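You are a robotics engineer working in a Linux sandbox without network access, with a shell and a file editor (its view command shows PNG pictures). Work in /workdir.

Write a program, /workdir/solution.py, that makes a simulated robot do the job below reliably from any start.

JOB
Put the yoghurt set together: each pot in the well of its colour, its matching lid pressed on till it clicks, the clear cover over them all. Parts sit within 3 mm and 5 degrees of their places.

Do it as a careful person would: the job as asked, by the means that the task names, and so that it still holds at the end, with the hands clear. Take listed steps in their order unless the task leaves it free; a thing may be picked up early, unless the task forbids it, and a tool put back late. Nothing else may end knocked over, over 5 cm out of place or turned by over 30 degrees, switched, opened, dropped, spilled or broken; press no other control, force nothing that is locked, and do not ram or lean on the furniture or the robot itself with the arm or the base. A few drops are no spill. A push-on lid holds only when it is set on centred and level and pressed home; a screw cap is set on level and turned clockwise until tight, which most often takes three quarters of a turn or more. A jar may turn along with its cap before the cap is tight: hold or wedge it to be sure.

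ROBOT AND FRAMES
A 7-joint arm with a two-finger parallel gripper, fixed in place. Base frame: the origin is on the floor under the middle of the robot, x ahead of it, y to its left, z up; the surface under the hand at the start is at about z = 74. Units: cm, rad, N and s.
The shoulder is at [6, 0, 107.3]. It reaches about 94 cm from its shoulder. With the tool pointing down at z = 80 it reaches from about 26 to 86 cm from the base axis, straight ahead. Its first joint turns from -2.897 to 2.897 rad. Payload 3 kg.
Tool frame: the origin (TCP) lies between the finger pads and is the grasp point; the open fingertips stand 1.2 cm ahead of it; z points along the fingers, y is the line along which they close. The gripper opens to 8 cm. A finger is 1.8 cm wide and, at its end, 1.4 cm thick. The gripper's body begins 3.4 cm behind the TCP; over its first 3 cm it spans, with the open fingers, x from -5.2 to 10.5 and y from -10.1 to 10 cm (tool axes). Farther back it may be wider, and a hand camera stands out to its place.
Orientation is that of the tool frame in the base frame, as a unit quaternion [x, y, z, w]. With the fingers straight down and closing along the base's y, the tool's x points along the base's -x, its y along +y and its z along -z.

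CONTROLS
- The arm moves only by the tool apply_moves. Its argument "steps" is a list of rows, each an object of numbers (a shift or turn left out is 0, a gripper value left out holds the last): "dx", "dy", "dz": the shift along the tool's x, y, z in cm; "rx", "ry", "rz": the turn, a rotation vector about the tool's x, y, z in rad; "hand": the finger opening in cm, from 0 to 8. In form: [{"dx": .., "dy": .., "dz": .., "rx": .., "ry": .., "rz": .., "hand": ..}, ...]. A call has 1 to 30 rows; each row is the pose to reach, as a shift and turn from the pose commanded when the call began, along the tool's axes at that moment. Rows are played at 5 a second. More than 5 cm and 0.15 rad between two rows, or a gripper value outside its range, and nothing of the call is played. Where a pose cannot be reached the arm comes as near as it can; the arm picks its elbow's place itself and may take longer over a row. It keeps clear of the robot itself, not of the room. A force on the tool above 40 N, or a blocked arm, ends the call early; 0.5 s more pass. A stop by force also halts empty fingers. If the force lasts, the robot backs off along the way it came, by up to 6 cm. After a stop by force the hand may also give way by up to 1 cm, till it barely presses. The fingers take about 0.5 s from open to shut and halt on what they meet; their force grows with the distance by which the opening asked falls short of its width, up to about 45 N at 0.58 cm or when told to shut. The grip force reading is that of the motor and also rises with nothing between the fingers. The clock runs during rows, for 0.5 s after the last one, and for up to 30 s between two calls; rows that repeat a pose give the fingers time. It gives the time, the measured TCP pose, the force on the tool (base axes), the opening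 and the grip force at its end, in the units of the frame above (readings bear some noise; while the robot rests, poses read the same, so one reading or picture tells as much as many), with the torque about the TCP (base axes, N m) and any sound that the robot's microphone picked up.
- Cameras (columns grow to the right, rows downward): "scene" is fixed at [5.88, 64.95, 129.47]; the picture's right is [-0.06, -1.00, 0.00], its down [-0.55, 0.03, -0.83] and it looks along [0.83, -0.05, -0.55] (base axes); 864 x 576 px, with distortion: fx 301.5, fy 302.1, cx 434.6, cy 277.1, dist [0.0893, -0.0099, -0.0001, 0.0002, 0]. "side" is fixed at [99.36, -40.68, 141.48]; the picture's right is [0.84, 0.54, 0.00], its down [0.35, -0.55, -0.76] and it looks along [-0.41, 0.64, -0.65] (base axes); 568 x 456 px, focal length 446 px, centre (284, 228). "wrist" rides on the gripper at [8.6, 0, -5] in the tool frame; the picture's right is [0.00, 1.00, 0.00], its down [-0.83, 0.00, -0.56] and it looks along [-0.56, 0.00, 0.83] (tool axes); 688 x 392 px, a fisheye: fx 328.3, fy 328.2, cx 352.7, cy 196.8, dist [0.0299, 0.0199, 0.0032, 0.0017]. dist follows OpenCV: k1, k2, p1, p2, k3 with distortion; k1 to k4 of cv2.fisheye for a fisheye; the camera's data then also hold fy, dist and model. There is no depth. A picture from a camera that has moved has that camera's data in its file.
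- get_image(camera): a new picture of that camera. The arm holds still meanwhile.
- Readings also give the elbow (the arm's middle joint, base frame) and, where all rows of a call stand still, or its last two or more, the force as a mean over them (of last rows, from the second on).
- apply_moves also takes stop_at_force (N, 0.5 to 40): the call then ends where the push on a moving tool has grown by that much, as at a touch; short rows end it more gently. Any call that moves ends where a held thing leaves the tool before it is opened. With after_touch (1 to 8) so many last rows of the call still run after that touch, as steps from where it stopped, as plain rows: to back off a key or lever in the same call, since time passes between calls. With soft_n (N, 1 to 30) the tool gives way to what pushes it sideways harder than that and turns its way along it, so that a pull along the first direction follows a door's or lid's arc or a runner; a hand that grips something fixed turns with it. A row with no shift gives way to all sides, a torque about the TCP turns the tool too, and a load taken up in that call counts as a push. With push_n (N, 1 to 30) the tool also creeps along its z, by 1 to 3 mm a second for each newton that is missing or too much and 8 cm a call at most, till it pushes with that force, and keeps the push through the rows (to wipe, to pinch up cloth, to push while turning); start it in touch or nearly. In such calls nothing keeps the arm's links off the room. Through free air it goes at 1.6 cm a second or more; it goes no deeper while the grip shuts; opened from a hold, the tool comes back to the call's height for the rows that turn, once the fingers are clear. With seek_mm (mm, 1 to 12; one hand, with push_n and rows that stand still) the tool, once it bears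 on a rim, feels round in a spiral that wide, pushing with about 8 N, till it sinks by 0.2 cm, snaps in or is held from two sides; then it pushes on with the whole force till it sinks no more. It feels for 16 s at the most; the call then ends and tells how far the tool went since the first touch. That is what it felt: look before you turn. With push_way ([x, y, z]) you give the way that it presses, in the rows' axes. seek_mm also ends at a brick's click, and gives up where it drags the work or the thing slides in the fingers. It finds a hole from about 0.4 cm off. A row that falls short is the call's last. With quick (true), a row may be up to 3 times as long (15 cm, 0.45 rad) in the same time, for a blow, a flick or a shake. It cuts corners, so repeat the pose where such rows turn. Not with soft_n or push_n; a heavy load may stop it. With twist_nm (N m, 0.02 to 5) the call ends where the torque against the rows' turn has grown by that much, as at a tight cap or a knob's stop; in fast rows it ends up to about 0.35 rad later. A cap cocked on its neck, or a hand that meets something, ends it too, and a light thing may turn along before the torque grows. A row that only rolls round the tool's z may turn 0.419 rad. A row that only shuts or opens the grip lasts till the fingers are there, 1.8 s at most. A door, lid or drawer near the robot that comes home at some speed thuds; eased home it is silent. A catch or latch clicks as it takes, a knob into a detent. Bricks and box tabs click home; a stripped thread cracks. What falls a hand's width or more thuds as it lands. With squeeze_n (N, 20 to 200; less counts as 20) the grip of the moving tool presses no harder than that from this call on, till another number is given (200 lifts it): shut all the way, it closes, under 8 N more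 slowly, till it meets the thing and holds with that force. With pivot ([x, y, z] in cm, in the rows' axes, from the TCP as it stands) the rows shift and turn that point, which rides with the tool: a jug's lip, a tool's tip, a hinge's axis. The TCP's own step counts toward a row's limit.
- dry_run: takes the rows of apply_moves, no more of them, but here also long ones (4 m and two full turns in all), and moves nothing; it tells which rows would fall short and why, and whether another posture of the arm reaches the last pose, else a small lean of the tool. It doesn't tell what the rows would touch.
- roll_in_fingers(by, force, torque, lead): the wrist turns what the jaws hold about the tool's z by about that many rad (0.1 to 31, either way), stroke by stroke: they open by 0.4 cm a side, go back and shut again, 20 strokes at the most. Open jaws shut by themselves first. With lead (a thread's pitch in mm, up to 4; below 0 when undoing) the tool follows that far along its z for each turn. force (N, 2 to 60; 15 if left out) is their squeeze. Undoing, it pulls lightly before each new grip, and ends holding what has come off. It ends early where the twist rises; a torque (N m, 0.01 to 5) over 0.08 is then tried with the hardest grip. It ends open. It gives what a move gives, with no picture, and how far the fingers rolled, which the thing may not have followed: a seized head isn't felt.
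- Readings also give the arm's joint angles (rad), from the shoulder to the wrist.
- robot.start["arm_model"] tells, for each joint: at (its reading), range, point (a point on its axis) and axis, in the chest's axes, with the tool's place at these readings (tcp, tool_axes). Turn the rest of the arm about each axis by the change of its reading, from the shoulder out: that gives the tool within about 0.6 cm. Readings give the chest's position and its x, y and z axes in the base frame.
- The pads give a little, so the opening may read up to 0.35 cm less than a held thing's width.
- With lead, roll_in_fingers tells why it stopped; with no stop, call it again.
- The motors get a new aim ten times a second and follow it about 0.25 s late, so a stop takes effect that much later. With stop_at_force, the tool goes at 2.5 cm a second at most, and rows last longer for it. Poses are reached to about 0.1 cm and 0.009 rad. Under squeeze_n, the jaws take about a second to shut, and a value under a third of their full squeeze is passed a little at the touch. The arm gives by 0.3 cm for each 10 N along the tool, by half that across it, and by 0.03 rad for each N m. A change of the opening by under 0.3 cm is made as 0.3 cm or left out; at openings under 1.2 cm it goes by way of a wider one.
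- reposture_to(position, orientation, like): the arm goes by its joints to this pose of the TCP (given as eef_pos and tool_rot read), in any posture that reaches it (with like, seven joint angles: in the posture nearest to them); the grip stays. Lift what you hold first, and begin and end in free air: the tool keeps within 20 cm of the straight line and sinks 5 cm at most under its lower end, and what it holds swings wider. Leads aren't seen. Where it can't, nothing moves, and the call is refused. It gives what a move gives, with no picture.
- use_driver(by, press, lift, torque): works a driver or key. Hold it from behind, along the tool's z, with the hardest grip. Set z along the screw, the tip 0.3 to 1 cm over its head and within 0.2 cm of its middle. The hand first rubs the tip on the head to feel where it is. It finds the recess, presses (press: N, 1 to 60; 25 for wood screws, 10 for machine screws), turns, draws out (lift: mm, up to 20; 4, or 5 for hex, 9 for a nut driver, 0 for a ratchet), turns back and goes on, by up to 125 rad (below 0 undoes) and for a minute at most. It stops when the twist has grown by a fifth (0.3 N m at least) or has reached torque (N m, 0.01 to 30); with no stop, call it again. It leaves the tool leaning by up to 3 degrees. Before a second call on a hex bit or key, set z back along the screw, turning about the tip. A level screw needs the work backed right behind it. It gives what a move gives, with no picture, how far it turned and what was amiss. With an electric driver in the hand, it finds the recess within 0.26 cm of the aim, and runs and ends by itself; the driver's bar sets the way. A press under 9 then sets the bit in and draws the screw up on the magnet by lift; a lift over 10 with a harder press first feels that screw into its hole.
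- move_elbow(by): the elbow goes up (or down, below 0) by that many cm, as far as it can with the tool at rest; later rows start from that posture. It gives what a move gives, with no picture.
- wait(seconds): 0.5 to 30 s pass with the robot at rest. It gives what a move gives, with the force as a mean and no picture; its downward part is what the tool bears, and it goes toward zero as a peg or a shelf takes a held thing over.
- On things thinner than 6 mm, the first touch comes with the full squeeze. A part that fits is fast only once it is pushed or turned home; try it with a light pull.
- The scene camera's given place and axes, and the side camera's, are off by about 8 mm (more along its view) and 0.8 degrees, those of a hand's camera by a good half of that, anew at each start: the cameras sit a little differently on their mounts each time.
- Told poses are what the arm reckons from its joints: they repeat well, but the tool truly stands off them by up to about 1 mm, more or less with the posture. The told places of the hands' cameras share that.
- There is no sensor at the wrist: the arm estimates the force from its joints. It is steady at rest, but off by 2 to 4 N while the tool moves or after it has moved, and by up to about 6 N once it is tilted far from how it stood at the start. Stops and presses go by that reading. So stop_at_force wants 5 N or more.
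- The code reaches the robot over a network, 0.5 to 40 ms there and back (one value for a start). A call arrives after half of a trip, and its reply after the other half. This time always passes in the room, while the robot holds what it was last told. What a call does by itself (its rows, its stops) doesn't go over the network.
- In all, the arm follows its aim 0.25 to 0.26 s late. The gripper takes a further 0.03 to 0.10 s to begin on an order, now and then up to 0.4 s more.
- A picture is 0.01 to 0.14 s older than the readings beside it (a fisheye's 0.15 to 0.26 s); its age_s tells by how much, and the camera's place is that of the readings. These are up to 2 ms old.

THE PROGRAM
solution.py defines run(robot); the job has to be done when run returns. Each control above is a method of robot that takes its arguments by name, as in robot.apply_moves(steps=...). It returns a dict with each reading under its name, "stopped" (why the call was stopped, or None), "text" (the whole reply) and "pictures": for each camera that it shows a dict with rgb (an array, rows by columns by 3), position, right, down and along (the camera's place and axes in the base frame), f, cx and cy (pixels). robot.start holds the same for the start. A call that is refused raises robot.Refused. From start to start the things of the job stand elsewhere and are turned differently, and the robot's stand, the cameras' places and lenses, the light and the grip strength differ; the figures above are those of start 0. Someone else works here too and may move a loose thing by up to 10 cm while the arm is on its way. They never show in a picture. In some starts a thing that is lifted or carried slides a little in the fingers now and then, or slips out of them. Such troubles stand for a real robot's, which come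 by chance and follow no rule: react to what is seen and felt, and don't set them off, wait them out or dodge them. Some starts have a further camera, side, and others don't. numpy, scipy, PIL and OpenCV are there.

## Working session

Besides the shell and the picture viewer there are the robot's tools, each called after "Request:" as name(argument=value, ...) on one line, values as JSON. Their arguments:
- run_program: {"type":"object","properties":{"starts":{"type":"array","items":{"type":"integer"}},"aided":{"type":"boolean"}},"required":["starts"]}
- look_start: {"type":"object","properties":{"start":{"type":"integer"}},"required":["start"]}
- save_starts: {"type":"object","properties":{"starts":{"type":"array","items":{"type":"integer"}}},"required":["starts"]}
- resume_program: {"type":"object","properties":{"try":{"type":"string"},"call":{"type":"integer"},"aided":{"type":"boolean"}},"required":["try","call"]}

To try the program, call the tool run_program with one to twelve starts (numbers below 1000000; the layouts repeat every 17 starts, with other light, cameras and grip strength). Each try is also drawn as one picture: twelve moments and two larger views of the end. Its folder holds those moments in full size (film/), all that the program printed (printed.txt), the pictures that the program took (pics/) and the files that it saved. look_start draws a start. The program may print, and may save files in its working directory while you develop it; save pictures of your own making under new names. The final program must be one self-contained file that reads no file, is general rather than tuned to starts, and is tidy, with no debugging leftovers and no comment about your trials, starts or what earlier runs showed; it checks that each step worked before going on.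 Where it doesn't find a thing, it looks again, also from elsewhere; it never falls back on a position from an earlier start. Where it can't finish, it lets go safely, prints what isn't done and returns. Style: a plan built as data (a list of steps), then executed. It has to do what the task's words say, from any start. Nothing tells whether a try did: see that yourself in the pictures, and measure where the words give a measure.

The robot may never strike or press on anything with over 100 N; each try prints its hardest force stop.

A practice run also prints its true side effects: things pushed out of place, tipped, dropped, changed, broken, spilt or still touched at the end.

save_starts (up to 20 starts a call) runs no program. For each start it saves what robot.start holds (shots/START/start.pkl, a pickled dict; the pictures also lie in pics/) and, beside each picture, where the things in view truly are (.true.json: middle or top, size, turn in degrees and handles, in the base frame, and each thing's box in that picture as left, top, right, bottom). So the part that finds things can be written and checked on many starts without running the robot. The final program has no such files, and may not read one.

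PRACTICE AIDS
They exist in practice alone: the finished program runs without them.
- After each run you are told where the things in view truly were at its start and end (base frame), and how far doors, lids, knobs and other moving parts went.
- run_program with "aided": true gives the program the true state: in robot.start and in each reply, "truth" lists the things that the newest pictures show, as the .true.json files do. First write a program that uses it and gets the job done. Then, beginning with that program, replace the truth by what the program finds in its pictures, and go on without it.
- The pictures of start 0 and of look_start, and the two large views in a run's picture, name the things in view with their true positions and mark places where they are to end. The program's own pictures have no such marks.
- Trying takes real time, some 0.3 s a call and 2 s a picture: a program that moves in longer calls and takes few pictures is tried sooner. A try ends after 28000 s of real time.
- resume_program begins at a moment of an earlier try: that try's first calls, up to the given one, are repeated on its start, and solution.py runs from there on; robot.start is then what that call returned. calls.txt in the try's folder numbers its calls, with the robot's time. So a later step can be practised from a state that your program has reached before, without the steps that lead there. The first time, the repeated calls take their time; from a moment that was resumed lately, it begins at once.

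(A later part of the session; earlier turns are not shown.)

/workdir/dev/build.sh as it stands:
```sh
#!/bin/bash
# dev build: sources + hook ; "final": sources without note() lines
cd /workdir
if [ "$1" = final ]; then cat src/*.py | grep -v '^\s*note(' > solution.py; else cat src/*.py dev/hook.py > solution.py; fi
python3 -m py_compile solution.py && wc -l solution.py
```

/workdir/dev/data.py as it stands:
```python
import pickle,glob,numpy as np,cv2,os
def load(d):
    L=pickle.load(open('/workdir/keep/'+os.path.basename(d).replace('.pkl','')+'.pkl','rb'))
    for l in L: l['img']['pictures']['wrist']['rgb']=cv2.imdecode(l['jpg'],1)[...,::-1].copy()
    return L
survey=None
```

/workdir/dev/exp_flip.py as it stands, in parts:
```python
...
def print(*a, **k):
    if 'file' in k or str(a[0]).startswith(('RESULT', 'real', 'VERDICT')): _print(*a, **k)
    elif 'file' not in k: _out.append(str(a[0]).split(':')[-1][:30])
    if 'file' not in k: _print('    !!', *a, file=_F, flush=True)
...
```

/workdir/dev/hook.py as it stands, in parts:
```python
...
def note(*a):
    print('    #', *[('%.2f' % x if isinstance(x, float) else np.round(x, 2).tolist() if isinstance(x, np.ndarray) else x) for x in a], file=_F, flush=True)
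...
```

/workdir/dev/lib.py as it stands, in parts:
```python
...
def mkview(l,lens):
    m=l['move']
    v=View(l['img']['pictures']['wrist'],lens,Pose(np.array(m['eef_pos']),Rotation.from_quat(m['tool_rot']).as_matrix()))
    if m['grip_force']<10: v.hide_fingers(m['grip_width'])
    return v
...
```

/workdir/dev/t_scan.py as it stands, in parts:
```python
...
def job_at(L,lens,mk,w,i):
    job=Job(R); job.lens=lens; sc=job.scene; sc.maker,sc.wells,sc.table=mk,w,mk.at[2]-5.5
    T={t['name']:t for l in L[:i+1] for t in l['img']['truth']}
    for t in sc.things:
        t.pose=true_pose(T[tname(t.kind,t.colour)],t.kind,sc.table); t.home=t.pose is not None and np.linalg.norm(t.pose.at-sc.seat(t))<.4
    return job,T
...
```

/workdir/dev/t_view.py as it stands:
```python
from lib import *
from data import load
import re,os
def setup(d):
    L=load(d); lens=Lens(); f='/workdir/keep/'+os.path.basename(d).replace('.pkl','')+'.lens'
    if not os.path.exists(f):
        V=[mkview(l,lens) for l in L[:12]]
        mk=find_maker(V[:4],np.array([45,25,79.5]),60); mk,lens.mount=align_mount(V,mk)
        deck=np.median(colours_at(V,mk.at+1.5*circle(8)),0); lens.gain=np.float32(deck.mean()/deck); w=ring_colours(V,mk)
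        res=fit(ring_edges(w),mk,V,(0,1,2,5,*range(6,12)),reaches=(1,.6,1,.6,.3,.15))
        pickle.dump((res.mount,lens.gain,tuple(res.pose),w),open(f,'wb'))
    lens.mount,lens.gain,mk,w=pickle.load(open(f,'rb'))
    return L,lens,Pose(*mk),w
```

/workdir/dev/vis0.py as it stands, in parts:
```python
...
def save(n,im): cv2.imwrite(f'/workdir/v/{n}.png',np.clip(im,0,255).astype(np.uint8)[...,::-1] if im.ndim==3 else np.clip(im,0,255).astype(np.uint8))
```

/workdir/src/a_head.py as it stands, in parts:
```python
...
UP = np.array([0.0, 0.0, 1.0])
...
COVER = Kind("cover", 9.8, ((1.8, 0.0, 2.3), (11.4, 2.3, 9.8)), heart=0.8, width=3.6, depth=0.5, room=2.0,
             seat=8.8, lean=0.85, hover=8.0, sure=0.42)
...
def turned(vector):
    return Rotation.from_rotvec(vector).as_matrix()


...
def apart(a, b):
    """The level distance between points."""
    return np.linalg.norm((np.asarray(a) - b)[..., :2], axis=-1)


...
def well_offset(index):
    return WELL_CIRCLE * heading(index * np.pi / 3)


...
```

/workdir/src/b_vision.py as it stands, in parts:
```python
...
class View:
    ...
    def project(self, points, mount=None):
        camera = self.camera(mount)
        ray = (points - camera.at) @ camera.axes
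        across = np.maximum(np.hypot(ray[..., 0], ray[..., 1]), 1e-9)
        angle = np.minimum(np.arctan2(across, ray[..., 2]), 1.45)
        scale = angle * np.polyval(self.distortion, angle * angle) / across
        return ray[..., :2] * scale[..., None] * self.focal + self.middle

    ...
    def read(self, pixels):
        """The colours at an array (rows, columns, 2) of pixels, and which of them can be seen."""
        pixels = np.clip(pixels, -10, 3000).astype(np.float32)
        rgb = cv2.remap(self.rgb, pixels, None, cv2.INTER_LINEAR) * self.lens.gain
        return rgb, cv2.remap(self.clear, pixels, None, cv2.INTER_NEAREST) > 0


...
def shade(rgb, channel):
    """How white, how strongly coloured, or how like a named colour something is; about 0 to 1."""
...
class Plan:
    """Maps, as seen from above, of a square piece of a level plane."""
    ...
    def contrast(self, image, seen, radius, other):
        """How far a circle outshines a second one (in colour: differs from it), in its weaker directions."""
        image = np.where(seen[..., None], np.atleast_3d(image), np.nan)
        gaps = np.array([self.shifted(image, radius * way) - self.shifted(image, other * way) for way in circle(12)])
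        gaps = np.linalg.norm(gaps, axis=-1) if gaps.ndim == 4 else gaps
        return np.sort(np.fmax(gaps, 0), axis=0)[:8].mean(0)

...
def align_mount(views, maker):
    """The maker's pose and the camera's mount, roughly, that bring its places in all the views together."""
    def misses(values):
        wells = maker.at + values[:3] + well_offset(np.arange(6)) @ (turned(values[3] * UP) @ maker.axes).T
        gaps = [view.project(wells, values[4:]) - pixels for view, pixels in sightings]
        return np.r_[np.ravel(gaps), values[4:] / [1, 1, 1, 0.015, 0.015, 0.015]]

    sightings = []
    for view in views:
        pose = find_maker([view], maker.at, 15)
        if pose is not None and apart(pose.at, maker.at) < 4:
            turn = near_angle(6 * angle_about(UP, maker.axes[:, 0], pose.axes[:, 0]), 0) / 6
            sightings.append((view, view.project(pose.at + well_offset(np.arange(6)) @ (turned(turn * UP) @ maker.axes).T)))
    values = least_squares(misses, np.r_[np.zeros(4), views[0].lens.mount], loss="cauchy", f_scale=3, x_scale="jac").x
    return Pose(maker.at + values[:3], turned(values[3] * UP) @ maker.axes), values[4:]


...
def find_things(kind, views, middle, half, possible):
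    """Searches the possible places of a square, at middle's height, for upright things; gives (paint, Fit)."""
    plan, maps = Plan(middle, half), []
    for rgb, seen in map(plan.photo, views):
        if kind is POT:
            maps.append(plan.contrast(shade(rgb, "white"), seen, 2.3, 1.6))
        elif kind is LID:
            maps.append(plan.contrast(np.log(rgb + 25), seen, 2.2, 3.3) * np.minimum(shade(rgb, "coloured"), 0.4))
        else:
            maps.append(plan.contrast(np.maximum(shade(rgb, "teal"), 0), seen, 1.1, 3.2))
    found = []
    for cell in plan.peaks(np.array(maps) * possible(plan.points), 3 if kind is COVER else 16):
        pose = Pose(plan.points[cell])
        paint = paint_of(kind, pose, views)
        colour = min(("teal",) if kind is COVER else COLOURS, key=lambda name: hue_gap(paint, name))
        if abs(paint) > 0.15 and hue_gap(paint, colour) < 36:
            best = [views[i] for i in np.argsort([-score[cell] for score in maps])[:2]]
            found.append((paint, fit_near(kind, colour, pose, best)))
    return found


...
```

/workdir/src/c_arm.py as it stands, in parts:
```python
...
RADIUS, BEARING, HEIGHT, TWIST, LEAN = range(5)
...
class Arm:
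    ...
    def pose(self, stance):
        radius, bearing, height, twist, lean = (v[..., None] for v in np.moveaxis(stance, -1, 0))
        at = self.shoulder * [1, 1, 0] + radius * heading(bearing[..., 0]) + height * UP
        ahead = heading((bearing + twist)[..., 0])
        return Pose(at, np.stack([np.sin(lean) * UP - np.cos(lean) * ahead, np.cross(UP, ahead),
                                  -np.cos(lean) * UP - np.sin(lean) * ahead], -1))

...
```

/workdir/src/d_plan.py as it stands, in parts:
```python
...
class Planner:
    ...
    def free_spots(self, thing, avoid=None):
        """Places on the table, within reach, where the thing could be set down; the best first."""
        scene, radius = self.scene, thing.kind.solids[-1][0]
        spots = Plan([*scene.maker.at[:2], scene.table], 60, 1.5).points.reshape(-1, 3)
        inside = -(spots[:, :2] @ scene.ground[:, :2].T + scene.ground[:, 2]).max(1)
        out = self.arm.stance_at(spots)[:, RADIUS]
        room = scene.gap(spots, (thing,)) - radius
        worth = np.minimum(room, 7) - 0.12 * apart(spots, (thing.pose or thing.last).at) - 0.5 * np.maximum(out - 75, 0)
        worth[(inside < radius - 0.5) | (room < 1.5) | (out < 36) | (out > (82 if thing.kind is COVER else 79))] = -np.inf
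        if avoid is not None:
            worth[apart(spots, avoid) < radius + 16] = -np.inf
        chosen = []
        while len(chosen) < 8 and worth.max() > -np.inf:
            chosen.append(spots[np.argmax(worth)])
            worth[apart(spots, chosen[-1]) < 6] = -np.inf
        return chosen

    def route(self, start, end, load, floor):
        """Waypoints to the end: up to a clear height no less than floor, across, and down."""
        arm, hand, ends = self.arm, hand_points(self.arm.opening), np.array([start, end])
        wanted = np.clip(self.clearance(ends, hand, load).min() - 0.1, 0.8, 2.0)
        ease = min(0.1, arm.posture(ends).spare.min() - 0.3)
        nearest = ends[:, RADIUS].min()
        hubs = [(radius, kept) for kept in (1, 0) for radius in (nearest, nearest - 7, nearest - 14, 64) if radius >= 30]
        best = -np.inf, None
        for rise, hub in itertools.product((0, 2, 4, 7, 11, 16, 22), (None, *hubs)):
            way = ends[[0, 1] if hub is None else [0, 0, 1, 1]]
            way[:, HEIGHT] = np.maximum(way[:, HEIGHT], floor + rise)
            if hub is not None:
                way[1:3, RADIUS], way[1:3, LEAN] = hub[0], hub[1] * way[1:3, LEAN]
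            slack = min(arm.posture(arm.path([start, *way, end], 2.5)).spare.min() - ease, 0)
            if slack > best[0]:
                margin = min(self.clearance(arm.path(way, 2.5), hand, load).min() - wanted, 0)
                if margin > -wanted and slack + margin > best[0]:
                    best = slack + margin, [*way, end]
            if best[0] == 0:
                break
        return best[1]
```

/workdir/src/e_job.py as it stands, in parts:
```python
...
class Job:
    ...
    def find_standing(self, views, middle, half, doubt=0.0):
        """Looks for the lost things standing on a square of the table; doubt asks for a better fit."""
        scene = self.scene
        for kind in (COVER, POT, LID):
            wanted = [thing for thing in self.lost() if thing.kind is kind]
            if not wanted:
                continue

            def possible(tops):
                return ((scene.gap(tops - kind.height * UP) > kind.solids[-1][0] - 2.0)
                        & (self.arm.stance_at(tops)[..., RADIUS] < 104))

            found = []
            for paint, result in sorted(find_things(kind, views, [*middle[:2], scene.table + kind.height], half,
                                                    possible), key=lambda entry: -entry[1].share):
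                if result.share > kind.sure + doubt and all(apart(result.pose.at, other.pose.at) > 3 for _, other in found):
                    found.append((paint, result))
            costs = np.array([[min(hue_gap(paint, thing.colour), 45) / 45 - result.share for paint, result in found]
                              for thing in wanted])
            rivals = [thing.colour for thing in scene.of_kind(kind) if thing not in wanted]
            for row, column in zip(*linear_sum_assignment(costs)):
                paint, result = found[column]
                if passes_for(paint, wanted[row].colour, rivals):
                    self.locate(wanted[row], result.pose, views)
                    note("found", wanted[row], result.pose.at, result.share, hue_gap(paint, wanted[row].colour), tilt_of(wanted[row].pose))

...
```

```bash
cd /workdir && ls dev keep shots runs && cat dev/t_sv.py dev/t_plan.py | head -120
```

```text
dev:
base.py
build.sh
cal0.pkl
cal0.py
cal1.pkl
cal10.pkl
cal11.pkl
cal12.pkl
cal13.pkl
cal14.pkl
cal15.pkl
cal16.pkl
cal2.pkl
cal3.pkl
cal37.pkl
cal4.pkl
cal5.pkl
cal6.pkl
cal7.pkl
cal8.pkl
cal9.pkl
data.py
drops.py
drops_report.py
e_job_old.txt
exp1.py
exp_flip.py
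hook.py
keep.py
lib.py
moved_report.py
stats.py
t.py
t2.py
t_cal.py
t_case.py
t_flip.py
t_geom.py
t_ik.py
t_inv.py
t_inv2.py
t_inv3.py
t_inv4.py
t_lying.py
t_mc.py
t_moved.py
t_plan.py
t_scan.py
t_scan2.py
t_survey.py
t_sv.py
t_view.py
truth.pkl
vis0.py

keep:
016_start64.lens
016_start64.pkl
016_start65.lens
016_start65.pkl
016_start67.lens
016_start67.pkl
016_start70.lens
016_start70.pkl
016_start71.lens
016_start71.pkl
016_start75.lens
016_start75.pkl
017_start64.lens
017_start64.pkl
017_start65.lens
017_start65.pkl
017_start67.lens
017_start67.pkl
017_start70.lens
017_start70.pkl
017_start71.lens
017_start71.pkl
017_start75.lens
017_start75.pkl
018_start76.lens
018_start76.pkl
018_start77.lens
018_start77.pkl
018_start78.lens
018_start78.pkl
018_start79.lens
018_start79.pkl
018_start80.lens
018_start80.pkl
018_start83.lens
018_start83.pkl
018_start85.lens
018_start85.pkl
018_start86.pkl

runs:
002_start8
004_start8
005_start8
006_start8
007_start0
008_start0
008_start1
008_start10
008_start11
008_start2
008_start3
008_start4
008_start5
008_start6
008_start7
008_start8
008_start9
009_start12
009_start13
009_start14
009_start15
009_start16
010_start5
010_start7
011_start37
012_start8
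013_start38
013_start39
013_start40
013_start41
013_start42
013_start43
013_start44
013_start45
014_start39
014_start40
014_start42
014_start43
014_start45
014_start49
014_start51
014_start52
015_start49
015_start53
015_start54
015_start55
015_start58
015_start60
015_start61
015_start63
016_start64
016_start65
016_start67
016_start70
016_start71
016_start75
017_start64
017_start65
017_start67
017_start70
017_start71
017_start75
018_start76
018_start77
018_start78
018_start79
018_start80
018_start83
018_start85
018_start86

shots:
0
1
10
1000
1001
1002
1003
1004
1005
1006
1007
1008
1009
1010
1011
1012
1013
1014
1015
1016
1017
1018
1019
11
12
13
14
15
16
17
18
19
2
20
21
22
23
24
25
26
27
28
29
3
30
31
32
33
34
35
36
4
5
6
7
8
9
from t_view import *
from t_plan import R
G=Job.scan.__globals__
for d in sys.argv[1:]:
    L=load(d); job=Job(R); it=iter(L); log=[]; G['note']=lambda *a:log.append(a); t0=time.time()
    job.tour=lambda s,f=0:[mkview(next(it),job.lens) for _ in s]; job.search=lambda:None
    job.survey(); T={t['name']:t for l in L[:12] for t in l['img'].get('truth') or ()}; msg=[]
    for t in job.scene.things:
        if t.pose is None: msg.append(f'{t} MISSING'); continue
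        e=np.linalg.norm(t.pose.at-top(T[tname(t.kind,t.colour)])) if T else 0
        if e>.35 or tilt_of(t.pose)>.01: msg.append(f'{t} e={e:.2f} tilt={tilt_of(t.pose):.1f}')
    m={}
    for a,b in zip(log,log[1:]):
        if a[0]=='options': m.setdefault(b[1].kind.name,[]).append(a[1][2]-max(a[1][[1,3,4,5]]))
    print(os.path.basename(d),msg,{k:round(float(min(v)),2) for k,v in m.items()},'t=%.0f'%(time.time()-t0))
from lib import *
TT=pickle.load(open('/workdir/dev/truth.pkl','rb'))
class R: start=pickle.load(open('/workdir/shots/0/start.pkl','rb'))
def scene_of(s):
    T=TT[s]; _,_,at,ax,cols=pickle.load(open(f'/workdir/dev/cal{s}.pkl','rb'))
    things=[Thing(k,c,Pose(top(T[tname(k,c)]))) for k in (POT,LID) for c in COLOURS]+[Thing(COVER,'teal',Pose(top(T['clear dome cover'])))]
    t=T['leaflet']; a=np.radians(t['yaw']+90); p=np.array(t['centre'])-9.15*heading(a); p[2]=74
    sc=Scene(things,74,Pose(at,ax),cols,Pose(p,turned(a*UP)))
    sc.ground=ConvexHull(np.concatenate([hull_points(t.kind,t.pose) for t in things]+[at+MAKER_RADIUS*circle(24)])[:,:2]).equations
    return sc
def routes(P,t,tr,here,hover):
    arm=P.arm; arm.opening=opening_for(t,tr.start.grip)
    r1=P.route(here,P.backed_off(tr.start.stance,7),np.zeros((0,3)),87)
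    keep,t.pose=t.pose,None; arm.opening=0
    e=P.best_grasp(t,[tr.goal],tr.start.grip,P.under(t),tr.start.stance[3])
    r2=P.route(tr.start.stance,raised(e.stance,hover),hull_points(t.kind,tr.start.grip),82.5+t.kind.height); t.pose=keep
    return ('' if r1 else ' NOWAY1')+('' if r2 else ' NOWAY2'),e
def play(P,t,here,verbose=False):
    sc=P.scene; msg=''
    for n in range(5):
        m,tr=P.next_move(t); st=P.arm.stance_at(m.pose.at)
        if tr.merit<=TOO_TIGHT: return msg+f' [{t} r={st[0]:.0f} STUCK]',here,False
        final=apart(tr.goal.at,sc.seat(t))<1
        r,e=routes(P,m,tr,here,m.kind.hover if final else 4); here=P.backed_off(e.stance,7)
        if r or not final or tr.merit<.6 or verbose: msg+=f' [{m} r={st[0]:.0f} {"seat" if final else "park"} m={tr.start.merit:.1f},{e.merit:.1f} {"END" if end_to_end(tr.start.grip) else ""}{tr.start.stance[3:].round(1)}->{e.stance[[0,3,4]].round(1)}{r}]'
        m.pose=Pose(sc.seat(t)) if final else tr.goal
        if not final and m.kind is LID and tilt_of(tr.goal)>.2: m.pose=Pose(np.r_[tr.goal.at[:2],75.5])
        if final: t.home=True; return msg,here,'NOWAY' not in msg
    return msg+' LOOP',here,False
if __name__=='__main__':
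  for s in map(int,sys.argv[1:]):
    sc=scene_of(s); arm=Arm(R); P=Planner(arm,sc); msg=''; t0=time.time(); here=np.array([50,.5,100,3.1,.5])
    for kind in (POT,LID,COVER):
        for t in sorted(sc.of_kind(kind),key=lambda t:arm.stance_at(t.pose.at)[0]):
            m,here,ok=play(P,t,here); msg+=m
    print(s,msg,'t=%.0f'%(time.time()-t0))
```

```bash
cd /workdir && cat dev/lib.py dev/t_view.py; dev/build.sh && cd dev && export OMP_NUM_THREADS=1 && (timeout 550 python3 t_plan.py $(seq 0 16) > /tmp/plan.txt 2>&1 &) ; timeout 550 python3 t_sv.py ../keep/*.pkl; cat /tmp/plan.txt
```

```text
import sys,glob,pickle,time; sys.path.insert(0,'/workdir/dev')
def note(*a): pass
exec(''.join(open(f).read() for f in sorted(glob.glob('/workdir/src/*.py'))))
from data import survey
from vis0 import save
np.set_printoptions(precision=3,suppress=True,linewidth=170)
def mkview(l,lens):
    m=l['move']
    v=View(l['img']['pictures']['wrist'],lens,Pose(np.array(m['eef_pos']),Rotation.from_quat(m['tool_rot']).as_matrix()))
    if m['grip_force']<10: v.hide_fingers(m['grip_width'])
    return v
def top(t):
    p=np.array(t['centre'],float); p[2]=t['foot_top_z'][1]; return p
def tname(kind,c): return {POT:f'{c} stoneware pot',LID:f'{c} pot lid',COVER:'clear dome cover'}[kind]
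def overlay(v,edges,pose,box=None,k=3,reach=.1):
    a=cv2.resize(np.clip(v.rgb,0,255).astype(np.uint8),None,fx=k,fy=k,interpolation=cv2.INTER_CUBIC)
    a[cv2.resize(v.clear,None,fx=k,fy=k,interpolation=cv2.INTER_NEAREST)==0]//=2
    px=lambda p:tuple(((p+.5)*k-.5).round().astype(int))
    for e in edges:
        t=trace(v,e,pose,reach,v.lens.mount)
        if not len(t.points): continue
        q=v.project(pose.at+t.points@pose.axes.T); m=((q-t.pixels)*t.normals).sum(1)
        for p,p2,d in zip(t.pixels,q,m):
            cv2.circle(a,px(p),1,(0,255,0) if abs(d)<1.2 else (255,0,255),-1); cv2.line(a,px(p),px(p+(p2-p)*5),(0,0,255))
    return a if box is None else a[box[0]*k:box[1]*k,box[2]*k:box[3]*k]
from lib import *
from data import load
import re,os
def setup(d):
    L=load(d); lens=Lens(); f='/workdir/keep/'+os.path.basename(d).replace('.pkl','')+'.lens'
    if not os.path.exists(f):
        V=[mkview(l,lens) for l in L[:12]]
        mk=find_maker(V[:4],np.array([45,25,79.5]),60); mk,lens.mount=align_mount(V,mk)
        deck=np.median(colours_at(V,mk.at+1.5*circle(8)),0); lens.gain=np.float32(deck.mean()/deck); w=ring_colours(V,mk)
        res=fit(ring_edges(w),mk,V,(0,1,2,5,*range(6,12)),reaches=(1,.6,1,.6,.3,.15))
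        pickle.dump((res.mount,lens.gain,tuple(res.pose),w),open(f,'wb'))
    lens.mount,lens.gain,mk,w=pickle.load(open(f,'rb'))
    return L,lens,Pose(*mk),w
1544 solution.py
016_start64.pkl [] {'cover': 0.47, 'pot': 0.25, 'lid': 0.21} t=10
016_start65.pkl [] {'cover': 0.48, 'pot': 0.22, 'lid': 0.26} t=10
016_start67.pkl [] {'cover': 0.46, 'pot': 0.21, 'lid': 0.24} t=9
016_start70.pkl [] {'cover': 0.66, 'pot': 0.34, 'lid': 0.26} t=10
016_start71.pkl [] {'cover': 0.55, 'pot': 0.26, 'lid': 0.19} t=11
016_start75.pkl [] {'cover': 0.44, 'pot': 0.26, 'lid': 0.18} t=10
017_start64.pkl [] {'cover': 0.43, 'pot': 0.27, 'lid': 0.2} t=10
017_start65.pkl [] {'cover': 0.53, 'pot': 0.22, 'lid': 0.31} t=11
017_start67.pkl [] {'cover': 0.35, 'pot': 0.24, 'lid': 0.22} t=10
017_start70.pkl [] {'cover': 0.64, 'pot': 0.35, 'lid': 0.24} t=10
017_start71.pkl [] {'cover': 0.55, 'pot': 0.24, 'lid': 0.21} t=10
017_start75.pkl [] {'cover': 0.43, 'pot': 0.26, 'lid': 0.21} t=10
018_start76.pkl [] {'cover': 0.49, 'pot': 0.24, 'lid': 0.29} t=11
018_start77.pkl [] {'cover': 0.57, 'pot': 0.29, 'lid': 0.25} t=11
018_start78.pkl [] {'cover': 0.46, 'pot': 0.3, 'lid': 0.18} t=10
018_start79.pkl [] {'cover': 0.45, 'pot': 0.2, 'lid': 0.2} t=10
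018_start80.pkl [] {'cover': 0.43, 'pot': 0.26, 'lid': 0.24} t=11
018_start83.pkl [] {'cover': 0.49, 'pot': 0.24, 'lid': 0.15} t=11
018_start85.pkl [] {'cover': 0.51, 'pot': 0.31, 'lid': 0.16} t=11
018_start86.pkl [] {'cover': 0.44, 'pot': 0.2, 'lid': 0.14} t=11
0  [green pot r=89 park m=1.3,1.8 [3.  0.7]->[74.6  3.1  0.7]] t=1
1  [cover r=78 park m=1.8,1.8 [-1.6  0.5]->[54.2 -1.6  0.5]] [green lid r=86 park m=1.3,1.6 [3.1 0.4]->[74.6  3.1  0.4]] t=1
2  t=1
3  t=1
4  t=1
5  [green pot r=90 park m=1.3,1.8 [3.1 0.9]->[74.   2.   0.9]] t=1
6  [green pot r=89 park m=0.3,1.8 [2.5 1. ]->[74.3  1.9  1. ]] t=1
7  t=1
8  t=1
9  t=1
10  t=1
11  t=1
12  t=1
13  t=1
14  t=1
15  [orange pot r=87 park m=0.7,1.8 [3.1 0.5]->[79.   3.1  0.5]] t=1
16  t=1
```

```bash
cd /workdir/dev && cat t_case.py t_scan2.py
```

```text
from t_scan import *
d,name,i,out=sys.argv[1:5]; i=int(i); L,lens,mk,w=setup(d)
job,T=job_at(L,lens,mk,w,i); t=next(t for t in job.scene.things if str(t)==name); tr=T[tname(t.kind,t.colour)]; c=np.array(tr['centre'])
t.pose=None; t.home=False; V=[mkview(l,lens) for l in L[i-2:i+1]]; job.tour=lambda s:V; job.lost=lambda:[t] if t.pose is None else []; job.recheck=lambda v:0
Job.scan.__globals__['note']=lambda *a:print(*[round(x,2) if isinstance(x,float) else x for x in a]); print(tr['centre'],tr['tilt'])
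job.scan(None,c+np.random.default_rng(i).normal(0,3,3),24); rows=[]
for p in (*([t.pose.at] if t.pose and apart(t.pose.at,c)>5 else []),c):
    row=[]
    for v in V:
        h=150 if t.kind is COVER else 60; m=v.project(p).round().astype(int).clip(h,[688-h,392-h]); row.append(overlay(job.scene.unblocked(v,p),edges_of(t.kind,t.colour) if t.pose else [],t.pose,(m[1]-h,m[1]+h,m[0]-h,m[0]+h),k=1 if t.kind is COVER else 2))
    rows.append(np.hstack(row))
save(out,np.vstack(rows))
from t_scan import *
from multiprocessing import Pool
def cases(d):
    M=open('/workdir/runs/'+os.path.basename(d)[:-4]+'/moves.txt').read().split('\n'); out=[]
    for ln in M:
        if ' picture ' in ln: i=int(ln.split()[-1])
        if re.search(r'# (found|lying|fallen) ',ln) and i>12 and i not in out: out.append(i)
    return out
def one(d):
    L,lens,mk,w=setup(d); out=[]; n=0; T0={t['name']:t for l in L[:12] for t in l['img']['truth']}; cpu=0
    for i in cases(d):
        if abs(L[i]['move']['eef_pos'][2]-105)>1: continue
        job,T=job_at(L,lens,mk,w,i); V=[mkview(l,lens) for l in L[i-2:i+1]]
        for t in job.scene.things:
            tr=T[tname(t.kind,t.colour)]; c=np.array(tr['centre'])
            if t.kind.name not in KINDS or t.home or (tr['tilt']<3 and apart(c,np.array(T0[tr['name']]['centre']))<.3): continue
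            if np.mean([apart(c,v.tool.at) for v in V])>21 or sorted(v.shows(c+3*circle(8)) for v in V)[1]<.9: continue
            job,_=job_at(L,lens,mk,w,i); t=next(x for x in job.scene.things if str(x)==str(t)); t.pose=None; job.lost=lambda:[t] if t.pose is None else []; job.recheck=lambda v:0
            job.tour=lambda s:V; log=[]; Job.scan.__globals__['note']=lambda *a:log.append(a); t0=time.time()
            job.scan(None,c+np.random.default_rng(i).normal(0,3,3),24); n+=1; cpu+=time.time()-t0
            if t.pose is None: out.append(f"{i} {t} {tr['tilt']} z{c[2]} NONE {max([a[4] for a in log if a[0]=='fallen'],default=0):.2f}"); continue
            e=np.linalg.norm(t.pose.at-t.kind.height/2*t.pose.axes[:,2]-c); tl=np.degrees(tilt_of(t.pose)); r=[a for a in log if a[0] in('found','lying')][0]
            if e>.4 or abs(tl-tr['tilt'])>8: out.append(f"{i} {t} {tr['tilt']} z{c[2]} {r[0]} {tl:.0f} e={e:.1f} s={r[3 if r[0]=='found' else 4]:.2f}")
    return f'{os.path.basename(d)[:-4]} n={n} bad={len(out)} cpu={cpu/max(n,1):.1f} '+'; '.join(out)
KINDS=sys.argv[1]
with Pool(2) as p:
    for r in p.imap(one,sys.argv[2:]): print(r,flush=True)
```

```bash
cd /workdir/dev && export OMP_NUM_THREADS=1 && cat > t.py <<'E'
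from t_scan import *
d='../keep/017_start71.pkl'; i=61; L,lens,mk,w=setup(d)
job,T=job_at(L,lens,mk,w,i); tr=T['purple pot lid']; print(tr['centre'],tr['tilt'])
V=[mkview(l,lens) for l in L[i-2:i+1]]; c=top(tr)
plan=Plan(c,6)
rows=[]
for rgb,seen in map(plan.photo,V):
    a=plan.contrast(np.log(rgb+25),seen,2.2,3.3); b=shade(rgb,'coloured'); n=a.shape[0]//2
    print(a[n,n],b[n,n],rgb[n,n],rgb[n+12,n],rgb[n-12,n],rgb[n,n+12],rgb[n,n-12],seen.mean())
    rows.append(cv2.resize(rgb.clip(0,255).astype(np.uint8),None,fx=8,fy=8))
save('a',np.hstack(rows))
E
python3 t.py
```

```text
[37.2, 28.7, 74.7] 0
0.1631121 0.07950804 [250.89  231.594 254.236] [252.959 236.14  210.988] [253.301 238.879 215.118] [254.703 249.036 228.41 ] [121.07  101.818  99.044] 1.0
0.15298228 0.10499299 [254.326 226.557 254.809] [252.831 245.202 216.399] [254.254 240.974 209.629] [251.87  251.799 241.933] [132.006 114.81   98.329] 1.0
0.14082173 0.0653688 [254.209 237.122 254.91 ] [252.474 241.459 210.115] [253.153 245.89  218.78 ] [254.616 254.488 243.057] [145.479 125.28  114.093] 1.0
```

View /workdir/v/a.png

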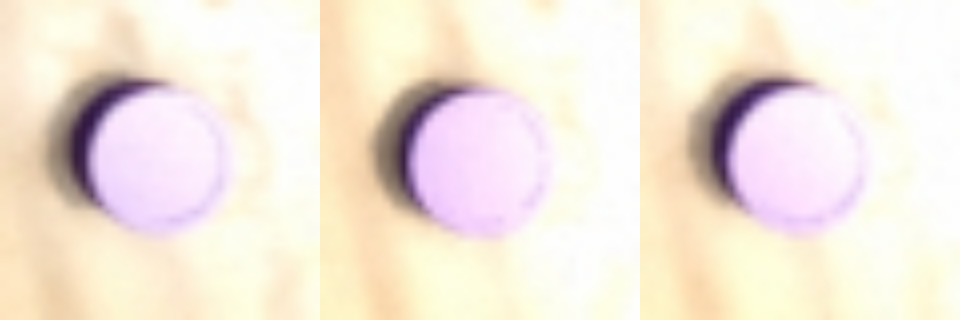

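```bash
cd /workdir && export OMP_NUM_THREADS=1 && python3 - <<'E'
p='src/b_vision.py'; s=open(p).read()
s=s.replace('''2.2, 3.3) * np.minimum(shade(rgb, "coloured"), 0.4))''','''2.2, 3.3) * shade(rgb, "coloured").clip(0.15, 0.4))''')
open(p,'w').write(s)
E
cd dev; timeout 570 python3 t_scan2.py lid ../keep/017*.pkl
```

```text
017_start64 n=14 bad=0 cpu=3.3 
017_start65 n=16 bad=0 cpu=3.3 
017_start67 n=17 bad=0 cpu=3.7 
017_start70 n=23 bad=0 cpu=3.7 
017_start71 n=19 bad=0 cpu=4.0 
017_start75 n=23 bad=0 cpu=3.8 
```

```bash
cd /workdir && cat > dev/light.py <<'E'
import pickle,glob,sys,numpy as np
for s in sorted(map(int,sys.argv[1:])):
    d=pickle.load(open(f'/workdir/shots/{s}/start.pkl','rb')); a=np.asarray(d['pictures']['wrist']['rgb'],float); b=np.asarray(d['pictures']['scene']['rgb'],float)
    import cv2
    noise=np.median(np.abs(a-cv2.GaussianBlur(a,(0,0),1.0)))
    print(s,s%17,'wrist mean',a.mean((0,1)).round(),'sat %.2f'%(a.max(2)>250).mean(),'dark %.2f'%(a.max(2)<40).mean(),'noise %.2f'%noise,'scene',b.mean((0,1)).round(),'sat %.2f'%(b.max(2)>250).mean())
E
python3 dev/light.py $(ls shots)
```

```text
0 0 wrist mean [169. 139. 115.] sat 0.08 dark 0.01 noise 0.72 scene [155. 148. 138.] sat 0.05
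1 1 wrist mean [139. 126. 118.] sat 0.00 dark 0.01 noise 0.96 scene [132. 124. 113.] sat 0.02
2 2 wrist mean [143. 144. 139.] sat 0.03 dark 0.01 noise 0.75 scene [98. 99. 93.] sat 0.00
3 3 wrist mean [137. 131. 124.] sat 0.00 dark 0.01 noise 0.85 scene [148. 140. 135.] sat 0.00
4 4 wrist mean [107. 113. 119.] sat 0.01 dark 0.03 noise 1.41 scene [105. 104. 101.] sat 0.00
5 5 wrist mean [126. 120. 114.] sat 0.00 dark 0.02 noise 1.49 scene [111. 111. 103.] sat 0.00
6 6 wrist mean [109.  93.  79.] sat 0.00 dark 0.07 noise 0.64 scene [134. 120. 110.] sat 0.00
7 7 wrist mean [127. 120. 116.] sat 0.00 dark 0.03 noise 1.33 scene [142. 136. 130.] sat 0.00
8 8 wrist mean [131. 120. 108.] sat 0.00 dark 0.02 noise 0.88 scene [134. 124. 110.] sat 0.03
9 9 wrist mean [168. 150. 129.] sat 0.05 dark 0.01 noise 1.20 scene [121. 117. 107.] sat 0.00
10 10 wrist mean [142. 127. 113.] sat 0.00 dark 0.01 noise 1.28 scene [132. 120. 115.] sat 0.00
11 11 wrist mean [158. 138. 118.] sat 0.01 dark 0.01 noise 1.28 scene [144. 127. 110.] sat 0.00
12 12 wrist mean [161. 152. 140.] sat 0.05 dark 0.01 noise 0.91 scene [137. 129. 116.] sat 0.00
13 13 wrist mean [149. 140. 131.] sat 0.00 dark 0.01 noise 1.27 scene [165. 156. 149.] sat 0.05
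14 14 wrist mean [133. 112.  95.] sat 0.00 dark 0.02 noise 0.57 scene [126. 121. 110.] sat 0.00
15 15 wrist mean [172. 156. 134.] sat 0.14 dark 0.01 noise 0.85 scene [169. 157. 145.] sat 0.02
16 16 wrist mean [134. 118. 105.] sat 0.01 dark 0.02 noise 0.70 scene [113. 114. 120.] sat 0.01
17 0 wrist mean [121. 116. 111.] sat 0.00 dark 0.03 noise 0.85 scene [126. 117. 107.] sat 0.01
18 1 wrist mean [118. 113. 104.] sat 0.00 dark 0.02 noise 1.36 scene [121. 118. 114.] sat 0.00
19 2 wrist mean [146. 142. 137.] sat 0.00 dark 0.01 noise 1.04 scene [145. 144. 139.] sat 0.00
20 3 wrist mean [109.  95.  84.] sat 0.00 dark 0.09 noise 0.97 scene [106. 107. 100.] sat 0.00
21 4 wrist mean [114. 111. 110.] sat 0.02 dark 0.03 noise 0.80 scene [131. 117. 109.] sat 0.00
22 5 wrist mean [156. 145. 135.] sat 0.10 dark 0.01 noise 1.16 scene [130. 126. 122.] sat 0.00
23 6 wrist mean [132. 117. 101.] sat 0.00 dark 0.02 noise 0.71 scene [123. 118. 110.] sat 0.00
24 7 wrist mean [112. 114. 117.] sat 0.01 dark 0.02 noise 0.83 scene [150. 153. 154.] sat 0.08
25 8 wrist mean [146. 138. 131.] sat 0.03 dark 0.01 noise 1.53 scene [121. 120. 117.] sat 0.00
26 9 wrist mean [133. 121. 115.] sat 0.00 dark 0.01 noise 0.97 scene [152. 143. 135.] sat 0.00
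27 10 wrist mean [138. 123. 112.] sat 0.00 dark 0.02 noise 0.71 scene [129. 127. 126.] sat 0.00
28 11 wrist mean [156. 145. 132.] sat 0.01 dark 0.01 noise 0.89 scene [135. 125. 115.] sat 0.00
29 12 wrist mean [135. 119. 107.] sat 0.00 dark 0.02 noise 0.77 scene [131. 125. 117.] sat 0.00
30 13 wrist mean [151. 138. 125.] sat 0.00 dark 0.03 noise 1.56 scene [131. 126. 122.] sat 0.01
31 14 wrist mean [139. 135. 128.] sat 0.04 dark 0.00 noise 1.20 scene [123. 118. 116.] sat 0.00
32 15 wrist mean [145. 141. 139.] sat 0.00 dark 0.02 noise 1.48 scene [143. 135. 132.] sat 0.00
33 16 wrist mean [148. 140. 134.] sat 0.05 dark 0.02 noise 1.72 scene [138. 134. 127.] sat 0.00
34 0 wrist mean [115. 105.  97.] sat 0.00 dark 0.04 noise 1.09 scene [141. 137. 131.] sat 0.00
35 1 wrist mean [137. 135. 136.] sat 0.02 dark 0.01 noise 1.57 scene [120. 117. 118.] sat 0.00
36 2 wrist mean [134. 119. 109.] sat 0.00 dark 0.02 noise 0.72 scene [156. 149. 142.] sat 0.04
1000 14 wrist mean [160. 137. 117.] sat 0.01 dark 0.01 noise 0.58 scene [140. 130. 115.] sat 0.04
1001 15 wrist mean [98. 92. 87.] sat 0.00 dark 0.05 noise 0.98 scene [117. 114. 108.] sat 0.00
1002 16 wrist mean [153. 155. 156.] sat 0.09 dark 0.01 noise 0.91 scene [155. 147. 139.] sat 0.00
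1003 0 wrist mean [132. 116. 101.] sat 0.00 dark 0.02 noise 1.42 scene [125. 113. 102.] sat 0.00
1004 1 wrist mean [137. 123. 115.] sat 0.01 dark 0.01 noise 1.20 scene [105. 101.  97.] sat 0.00
1005 2 wrist mean [158. 148. 142.] sat 0.05 dark 0.02 noise 0.70 scene [128. 127. 122.] sat 0.02
1006 3 wrist mean [115. 106.  98.] sat 0.00 dark 0.03 noise 0.95 scene [138. 131. 126.] sat 0.00
1007 4 wrist mean [138. 132. 129.] sat 0.04 dark 0.01 noise 0.71 scene [139. 135. 130.] sat 0.00
1008 5 wrist mean [142. 130. 119.] sat 0.02 dark 0.04 noise 1.45 scene [127. 120. 110.] sat 0.04
1009 6 wrist mean [124. 122. 121.] sat 0.00 dark 0.02 noise 1.08 scene [117. 118. 119.] sat 0.00
1010 7 wrist mean [135. 115. 101.] sat 0.00 dark 0.03 noise 0.78 scene [135. 122. 114.] sat 0.00
1011 8 wrist mean [143. 139. 139.] sat 0.01 dark 0.02 noise 1.11 scene [140. 135. 135.] sat 0.00
1012 9 wrist mean [131. 121. 111.] sat 0.00 dark 0.01 noise 0.62 scene [136. 130. 130.] sat 0.00
1013 10 wrist mean [164. 145. 129.] sat 0.00 dark 0.01 noise 1.06 scene [153. 140. 130.] sat 0.04
1014 11 wrist mean [176. 149. 132.] sat 0.06 dark 0.00 noise 0.91 scene [164. 166. 167.] sat 0.20
1015 12 wrist mean [175. 159. 140.] sat 0.04 dark 0.01 noise 0.76 scene [138. 133. 121.] sat 0.00
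1016 13 wrist mean [140. 136. 130.] sat 0.00 dark 0.02 noise 1.55 scene [139. 131. 125.] sat 0.00
1017 14 wrist mean [170. 157. 145.] sat 0.03 dark 0.02 noise 1.39 scene [147. 138. 130.] sat 0.00
1018 15 wrist mean [145. 135. 130.] sat 0.01 dark 0.01 noise 0.79 scene [157. 154. 148.] sat 0.08
1019 16 wrist mean [122. 109. 100.] sat 0.00 dark 0.03 noise 1.47 scene [122. 117. 109.] sat 0.00
```

```bash
cd /workdir && cat > dev/build.sh <<'E'
#!/bin/bash
# dev build: sources + hook ; "final": sources without note() lines
cd /workdir
join() { cat src/a_head.py; for f in src/[b-e]_*.py; do echo; cat $f; done; }
if [ "$1" = final ]; then join | grep -v '^\s*note(' > solution.py; else (join; cat dev/hook.py) > solution.py; fi
python3 -m py_compile solution.py && wc -l solution.py
E
cat > dev/lint.py <<'E'
import ast,re,collections
src=open('/workdir/solution.py').read(); t=ast.parse(src)
for i,l in enumerate(src.split('\n'),1):
    if len(l)>120: print('long',i,len(l),l.strip()[:70])
    if l!=l.rstrip(): print('trailing',i)
words=collections.Counter(re.findall(r'\w+',re.sub(r'""".*?"""|#[^\n]*','',src,flags=re.S)))
for n in ast.walk(t):
    if isinstance(n,(ast.FunctionDef,ast.ClassDef)) and words[n.name]<2 and not n.name.startswith('__') and n.name!='run': print('unused def',n.name)
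    if isinstance(n,(ast.Import,ast.ImportFrom)):
        for a in n.names:
            if words[a.asname or a.name]<2: print('unused import',a.name)
    if isinstance(n,ast.FunctionDef):
        st={x.id for x in ast.walk(n) if isinstance(x,ast.Name) and isinstance(x.ctx,ast.Store)}|{a.arg for a in n.args.args}
        ld={x.id for x in ast.walk(n) if isinstance(x,ast.Name) and isinstance(x.ctx,ast.Load)}
        for v in st-ld-{'_','self'}: print('unused local',n.name,v)
for n in t.body:
    if isinstance(n,ast.Assign):
        for x in ast.walk(n.targets[0]):
            if isinstance(x,ast.Name) and words[x.id]<2: print('unused const',x.id)
for m in re.finditer(r'(\n+)# ------',src):
    if len(m.group(1))!=3: print('blank lines',len(m.group(1))-1,src[:m.end()].count('\n')+1)
E
dev/build.sh final; python3 dev/lint.py; for f in src/*.py; do head -c 60 $f | head -3 | cat -A | cut -c1-20; echo; tail -c 30 $f | cat -A; done
```

```text
1490 solution.py
long 428 124 sightings.append((view, view.project(pose.at + well_offset(np.arange(6
long 1013 122 worth[(inside < radius - 0.5) | (room < 1.5) | (out < 36) | (out > (82
long 1028 121 hubs = [(radius, kept) for kept in (1, 0) for radius in (nearest, near
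long 1154 124 if result.share > kind.sure + doubt and all(apart(result.pose.at, othe
blank lines 1 20
blank lines 3 152
blank lines 3 548
blank lines 3 1046
"""Puts the yoghurt 

False$
    return grid[shell]$
$
$
# ------------------

angle * UP))$
    return pose$
$
$
# ------------------

f.reading.get("heard") or "")$
$
# ------------------

 break$
        return best[1]$
$
$
# ------------------

 else "The set is together.")$
```

```bash
cd /workdir && python3 - <<'E'
import re,glob
for p in sorted(glob.glob('src/[b-e]_*.py')):
    s=open(p).read(); open(p,'w').write('\n'+s.lstrip('\n'))
def sub(p,a,b):
    s=open(p).read(); assert s.count(a)==1,(p,a); open(p,'w').write(s.replace(a,b))
sub('src/b_vision.py','''            sightings.append((view, view.project(pose.at + well_offset(np.arange(6)) @ (turned(turn * UP) @ maker.axes).T)))
''','''            axes = turned(turn * UP) @ maker.axes
            sightings.append((view, view.project(pose.at + well_offset(np.arange(6)) @ axes.T)))
''')
sub('src/d_plan.py','''        worth[(inside < radius - 0.5) | (room < 1.5) | (out < 36) | (out > (82 if thing.kind is COVER else 79))] = -np.inf
''','''        reach = 82 if thing.kind is COVER else 79
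        worth[(inside < radius - 0.5) | (room < 1.5) | (out < 36) | (out > reach)] = -np.inf
''')
sub('src/d_plan.py','''        nearest = ends[:, RADIUS].min()
        hubs = [(radius, kept) for kept in (1, 0) for radius in (nearest, nearest - 7, nearest - 14, 64) if radius >= 30]
''','''        inner = ends[:, RADIUS].min()
        hubs = [(radius, kept) for kept in (1, 0) for radius in (inner, inner - 7, inner - 14, 64) if radius >= 30]
''')
sub('src/e_job.py','''                if result.share > kind.sure + doubt and all(apart(result.pose.at, other.pose.at) > 3 for _, other in found):
                    found.append((paint, result))
''','''                new = all(apart(result.pose.at, other.pose.at) > 3 for _, other in found)
                if new and result.share > kind.sure + doubt:
                    found.append((paint, result))
''')
E
dev/build.sh final; python3 dev/lint.py
```

```text
1492 solution.py
blank lines 1 20
blank lines 3 152
blank lines 3 549
```

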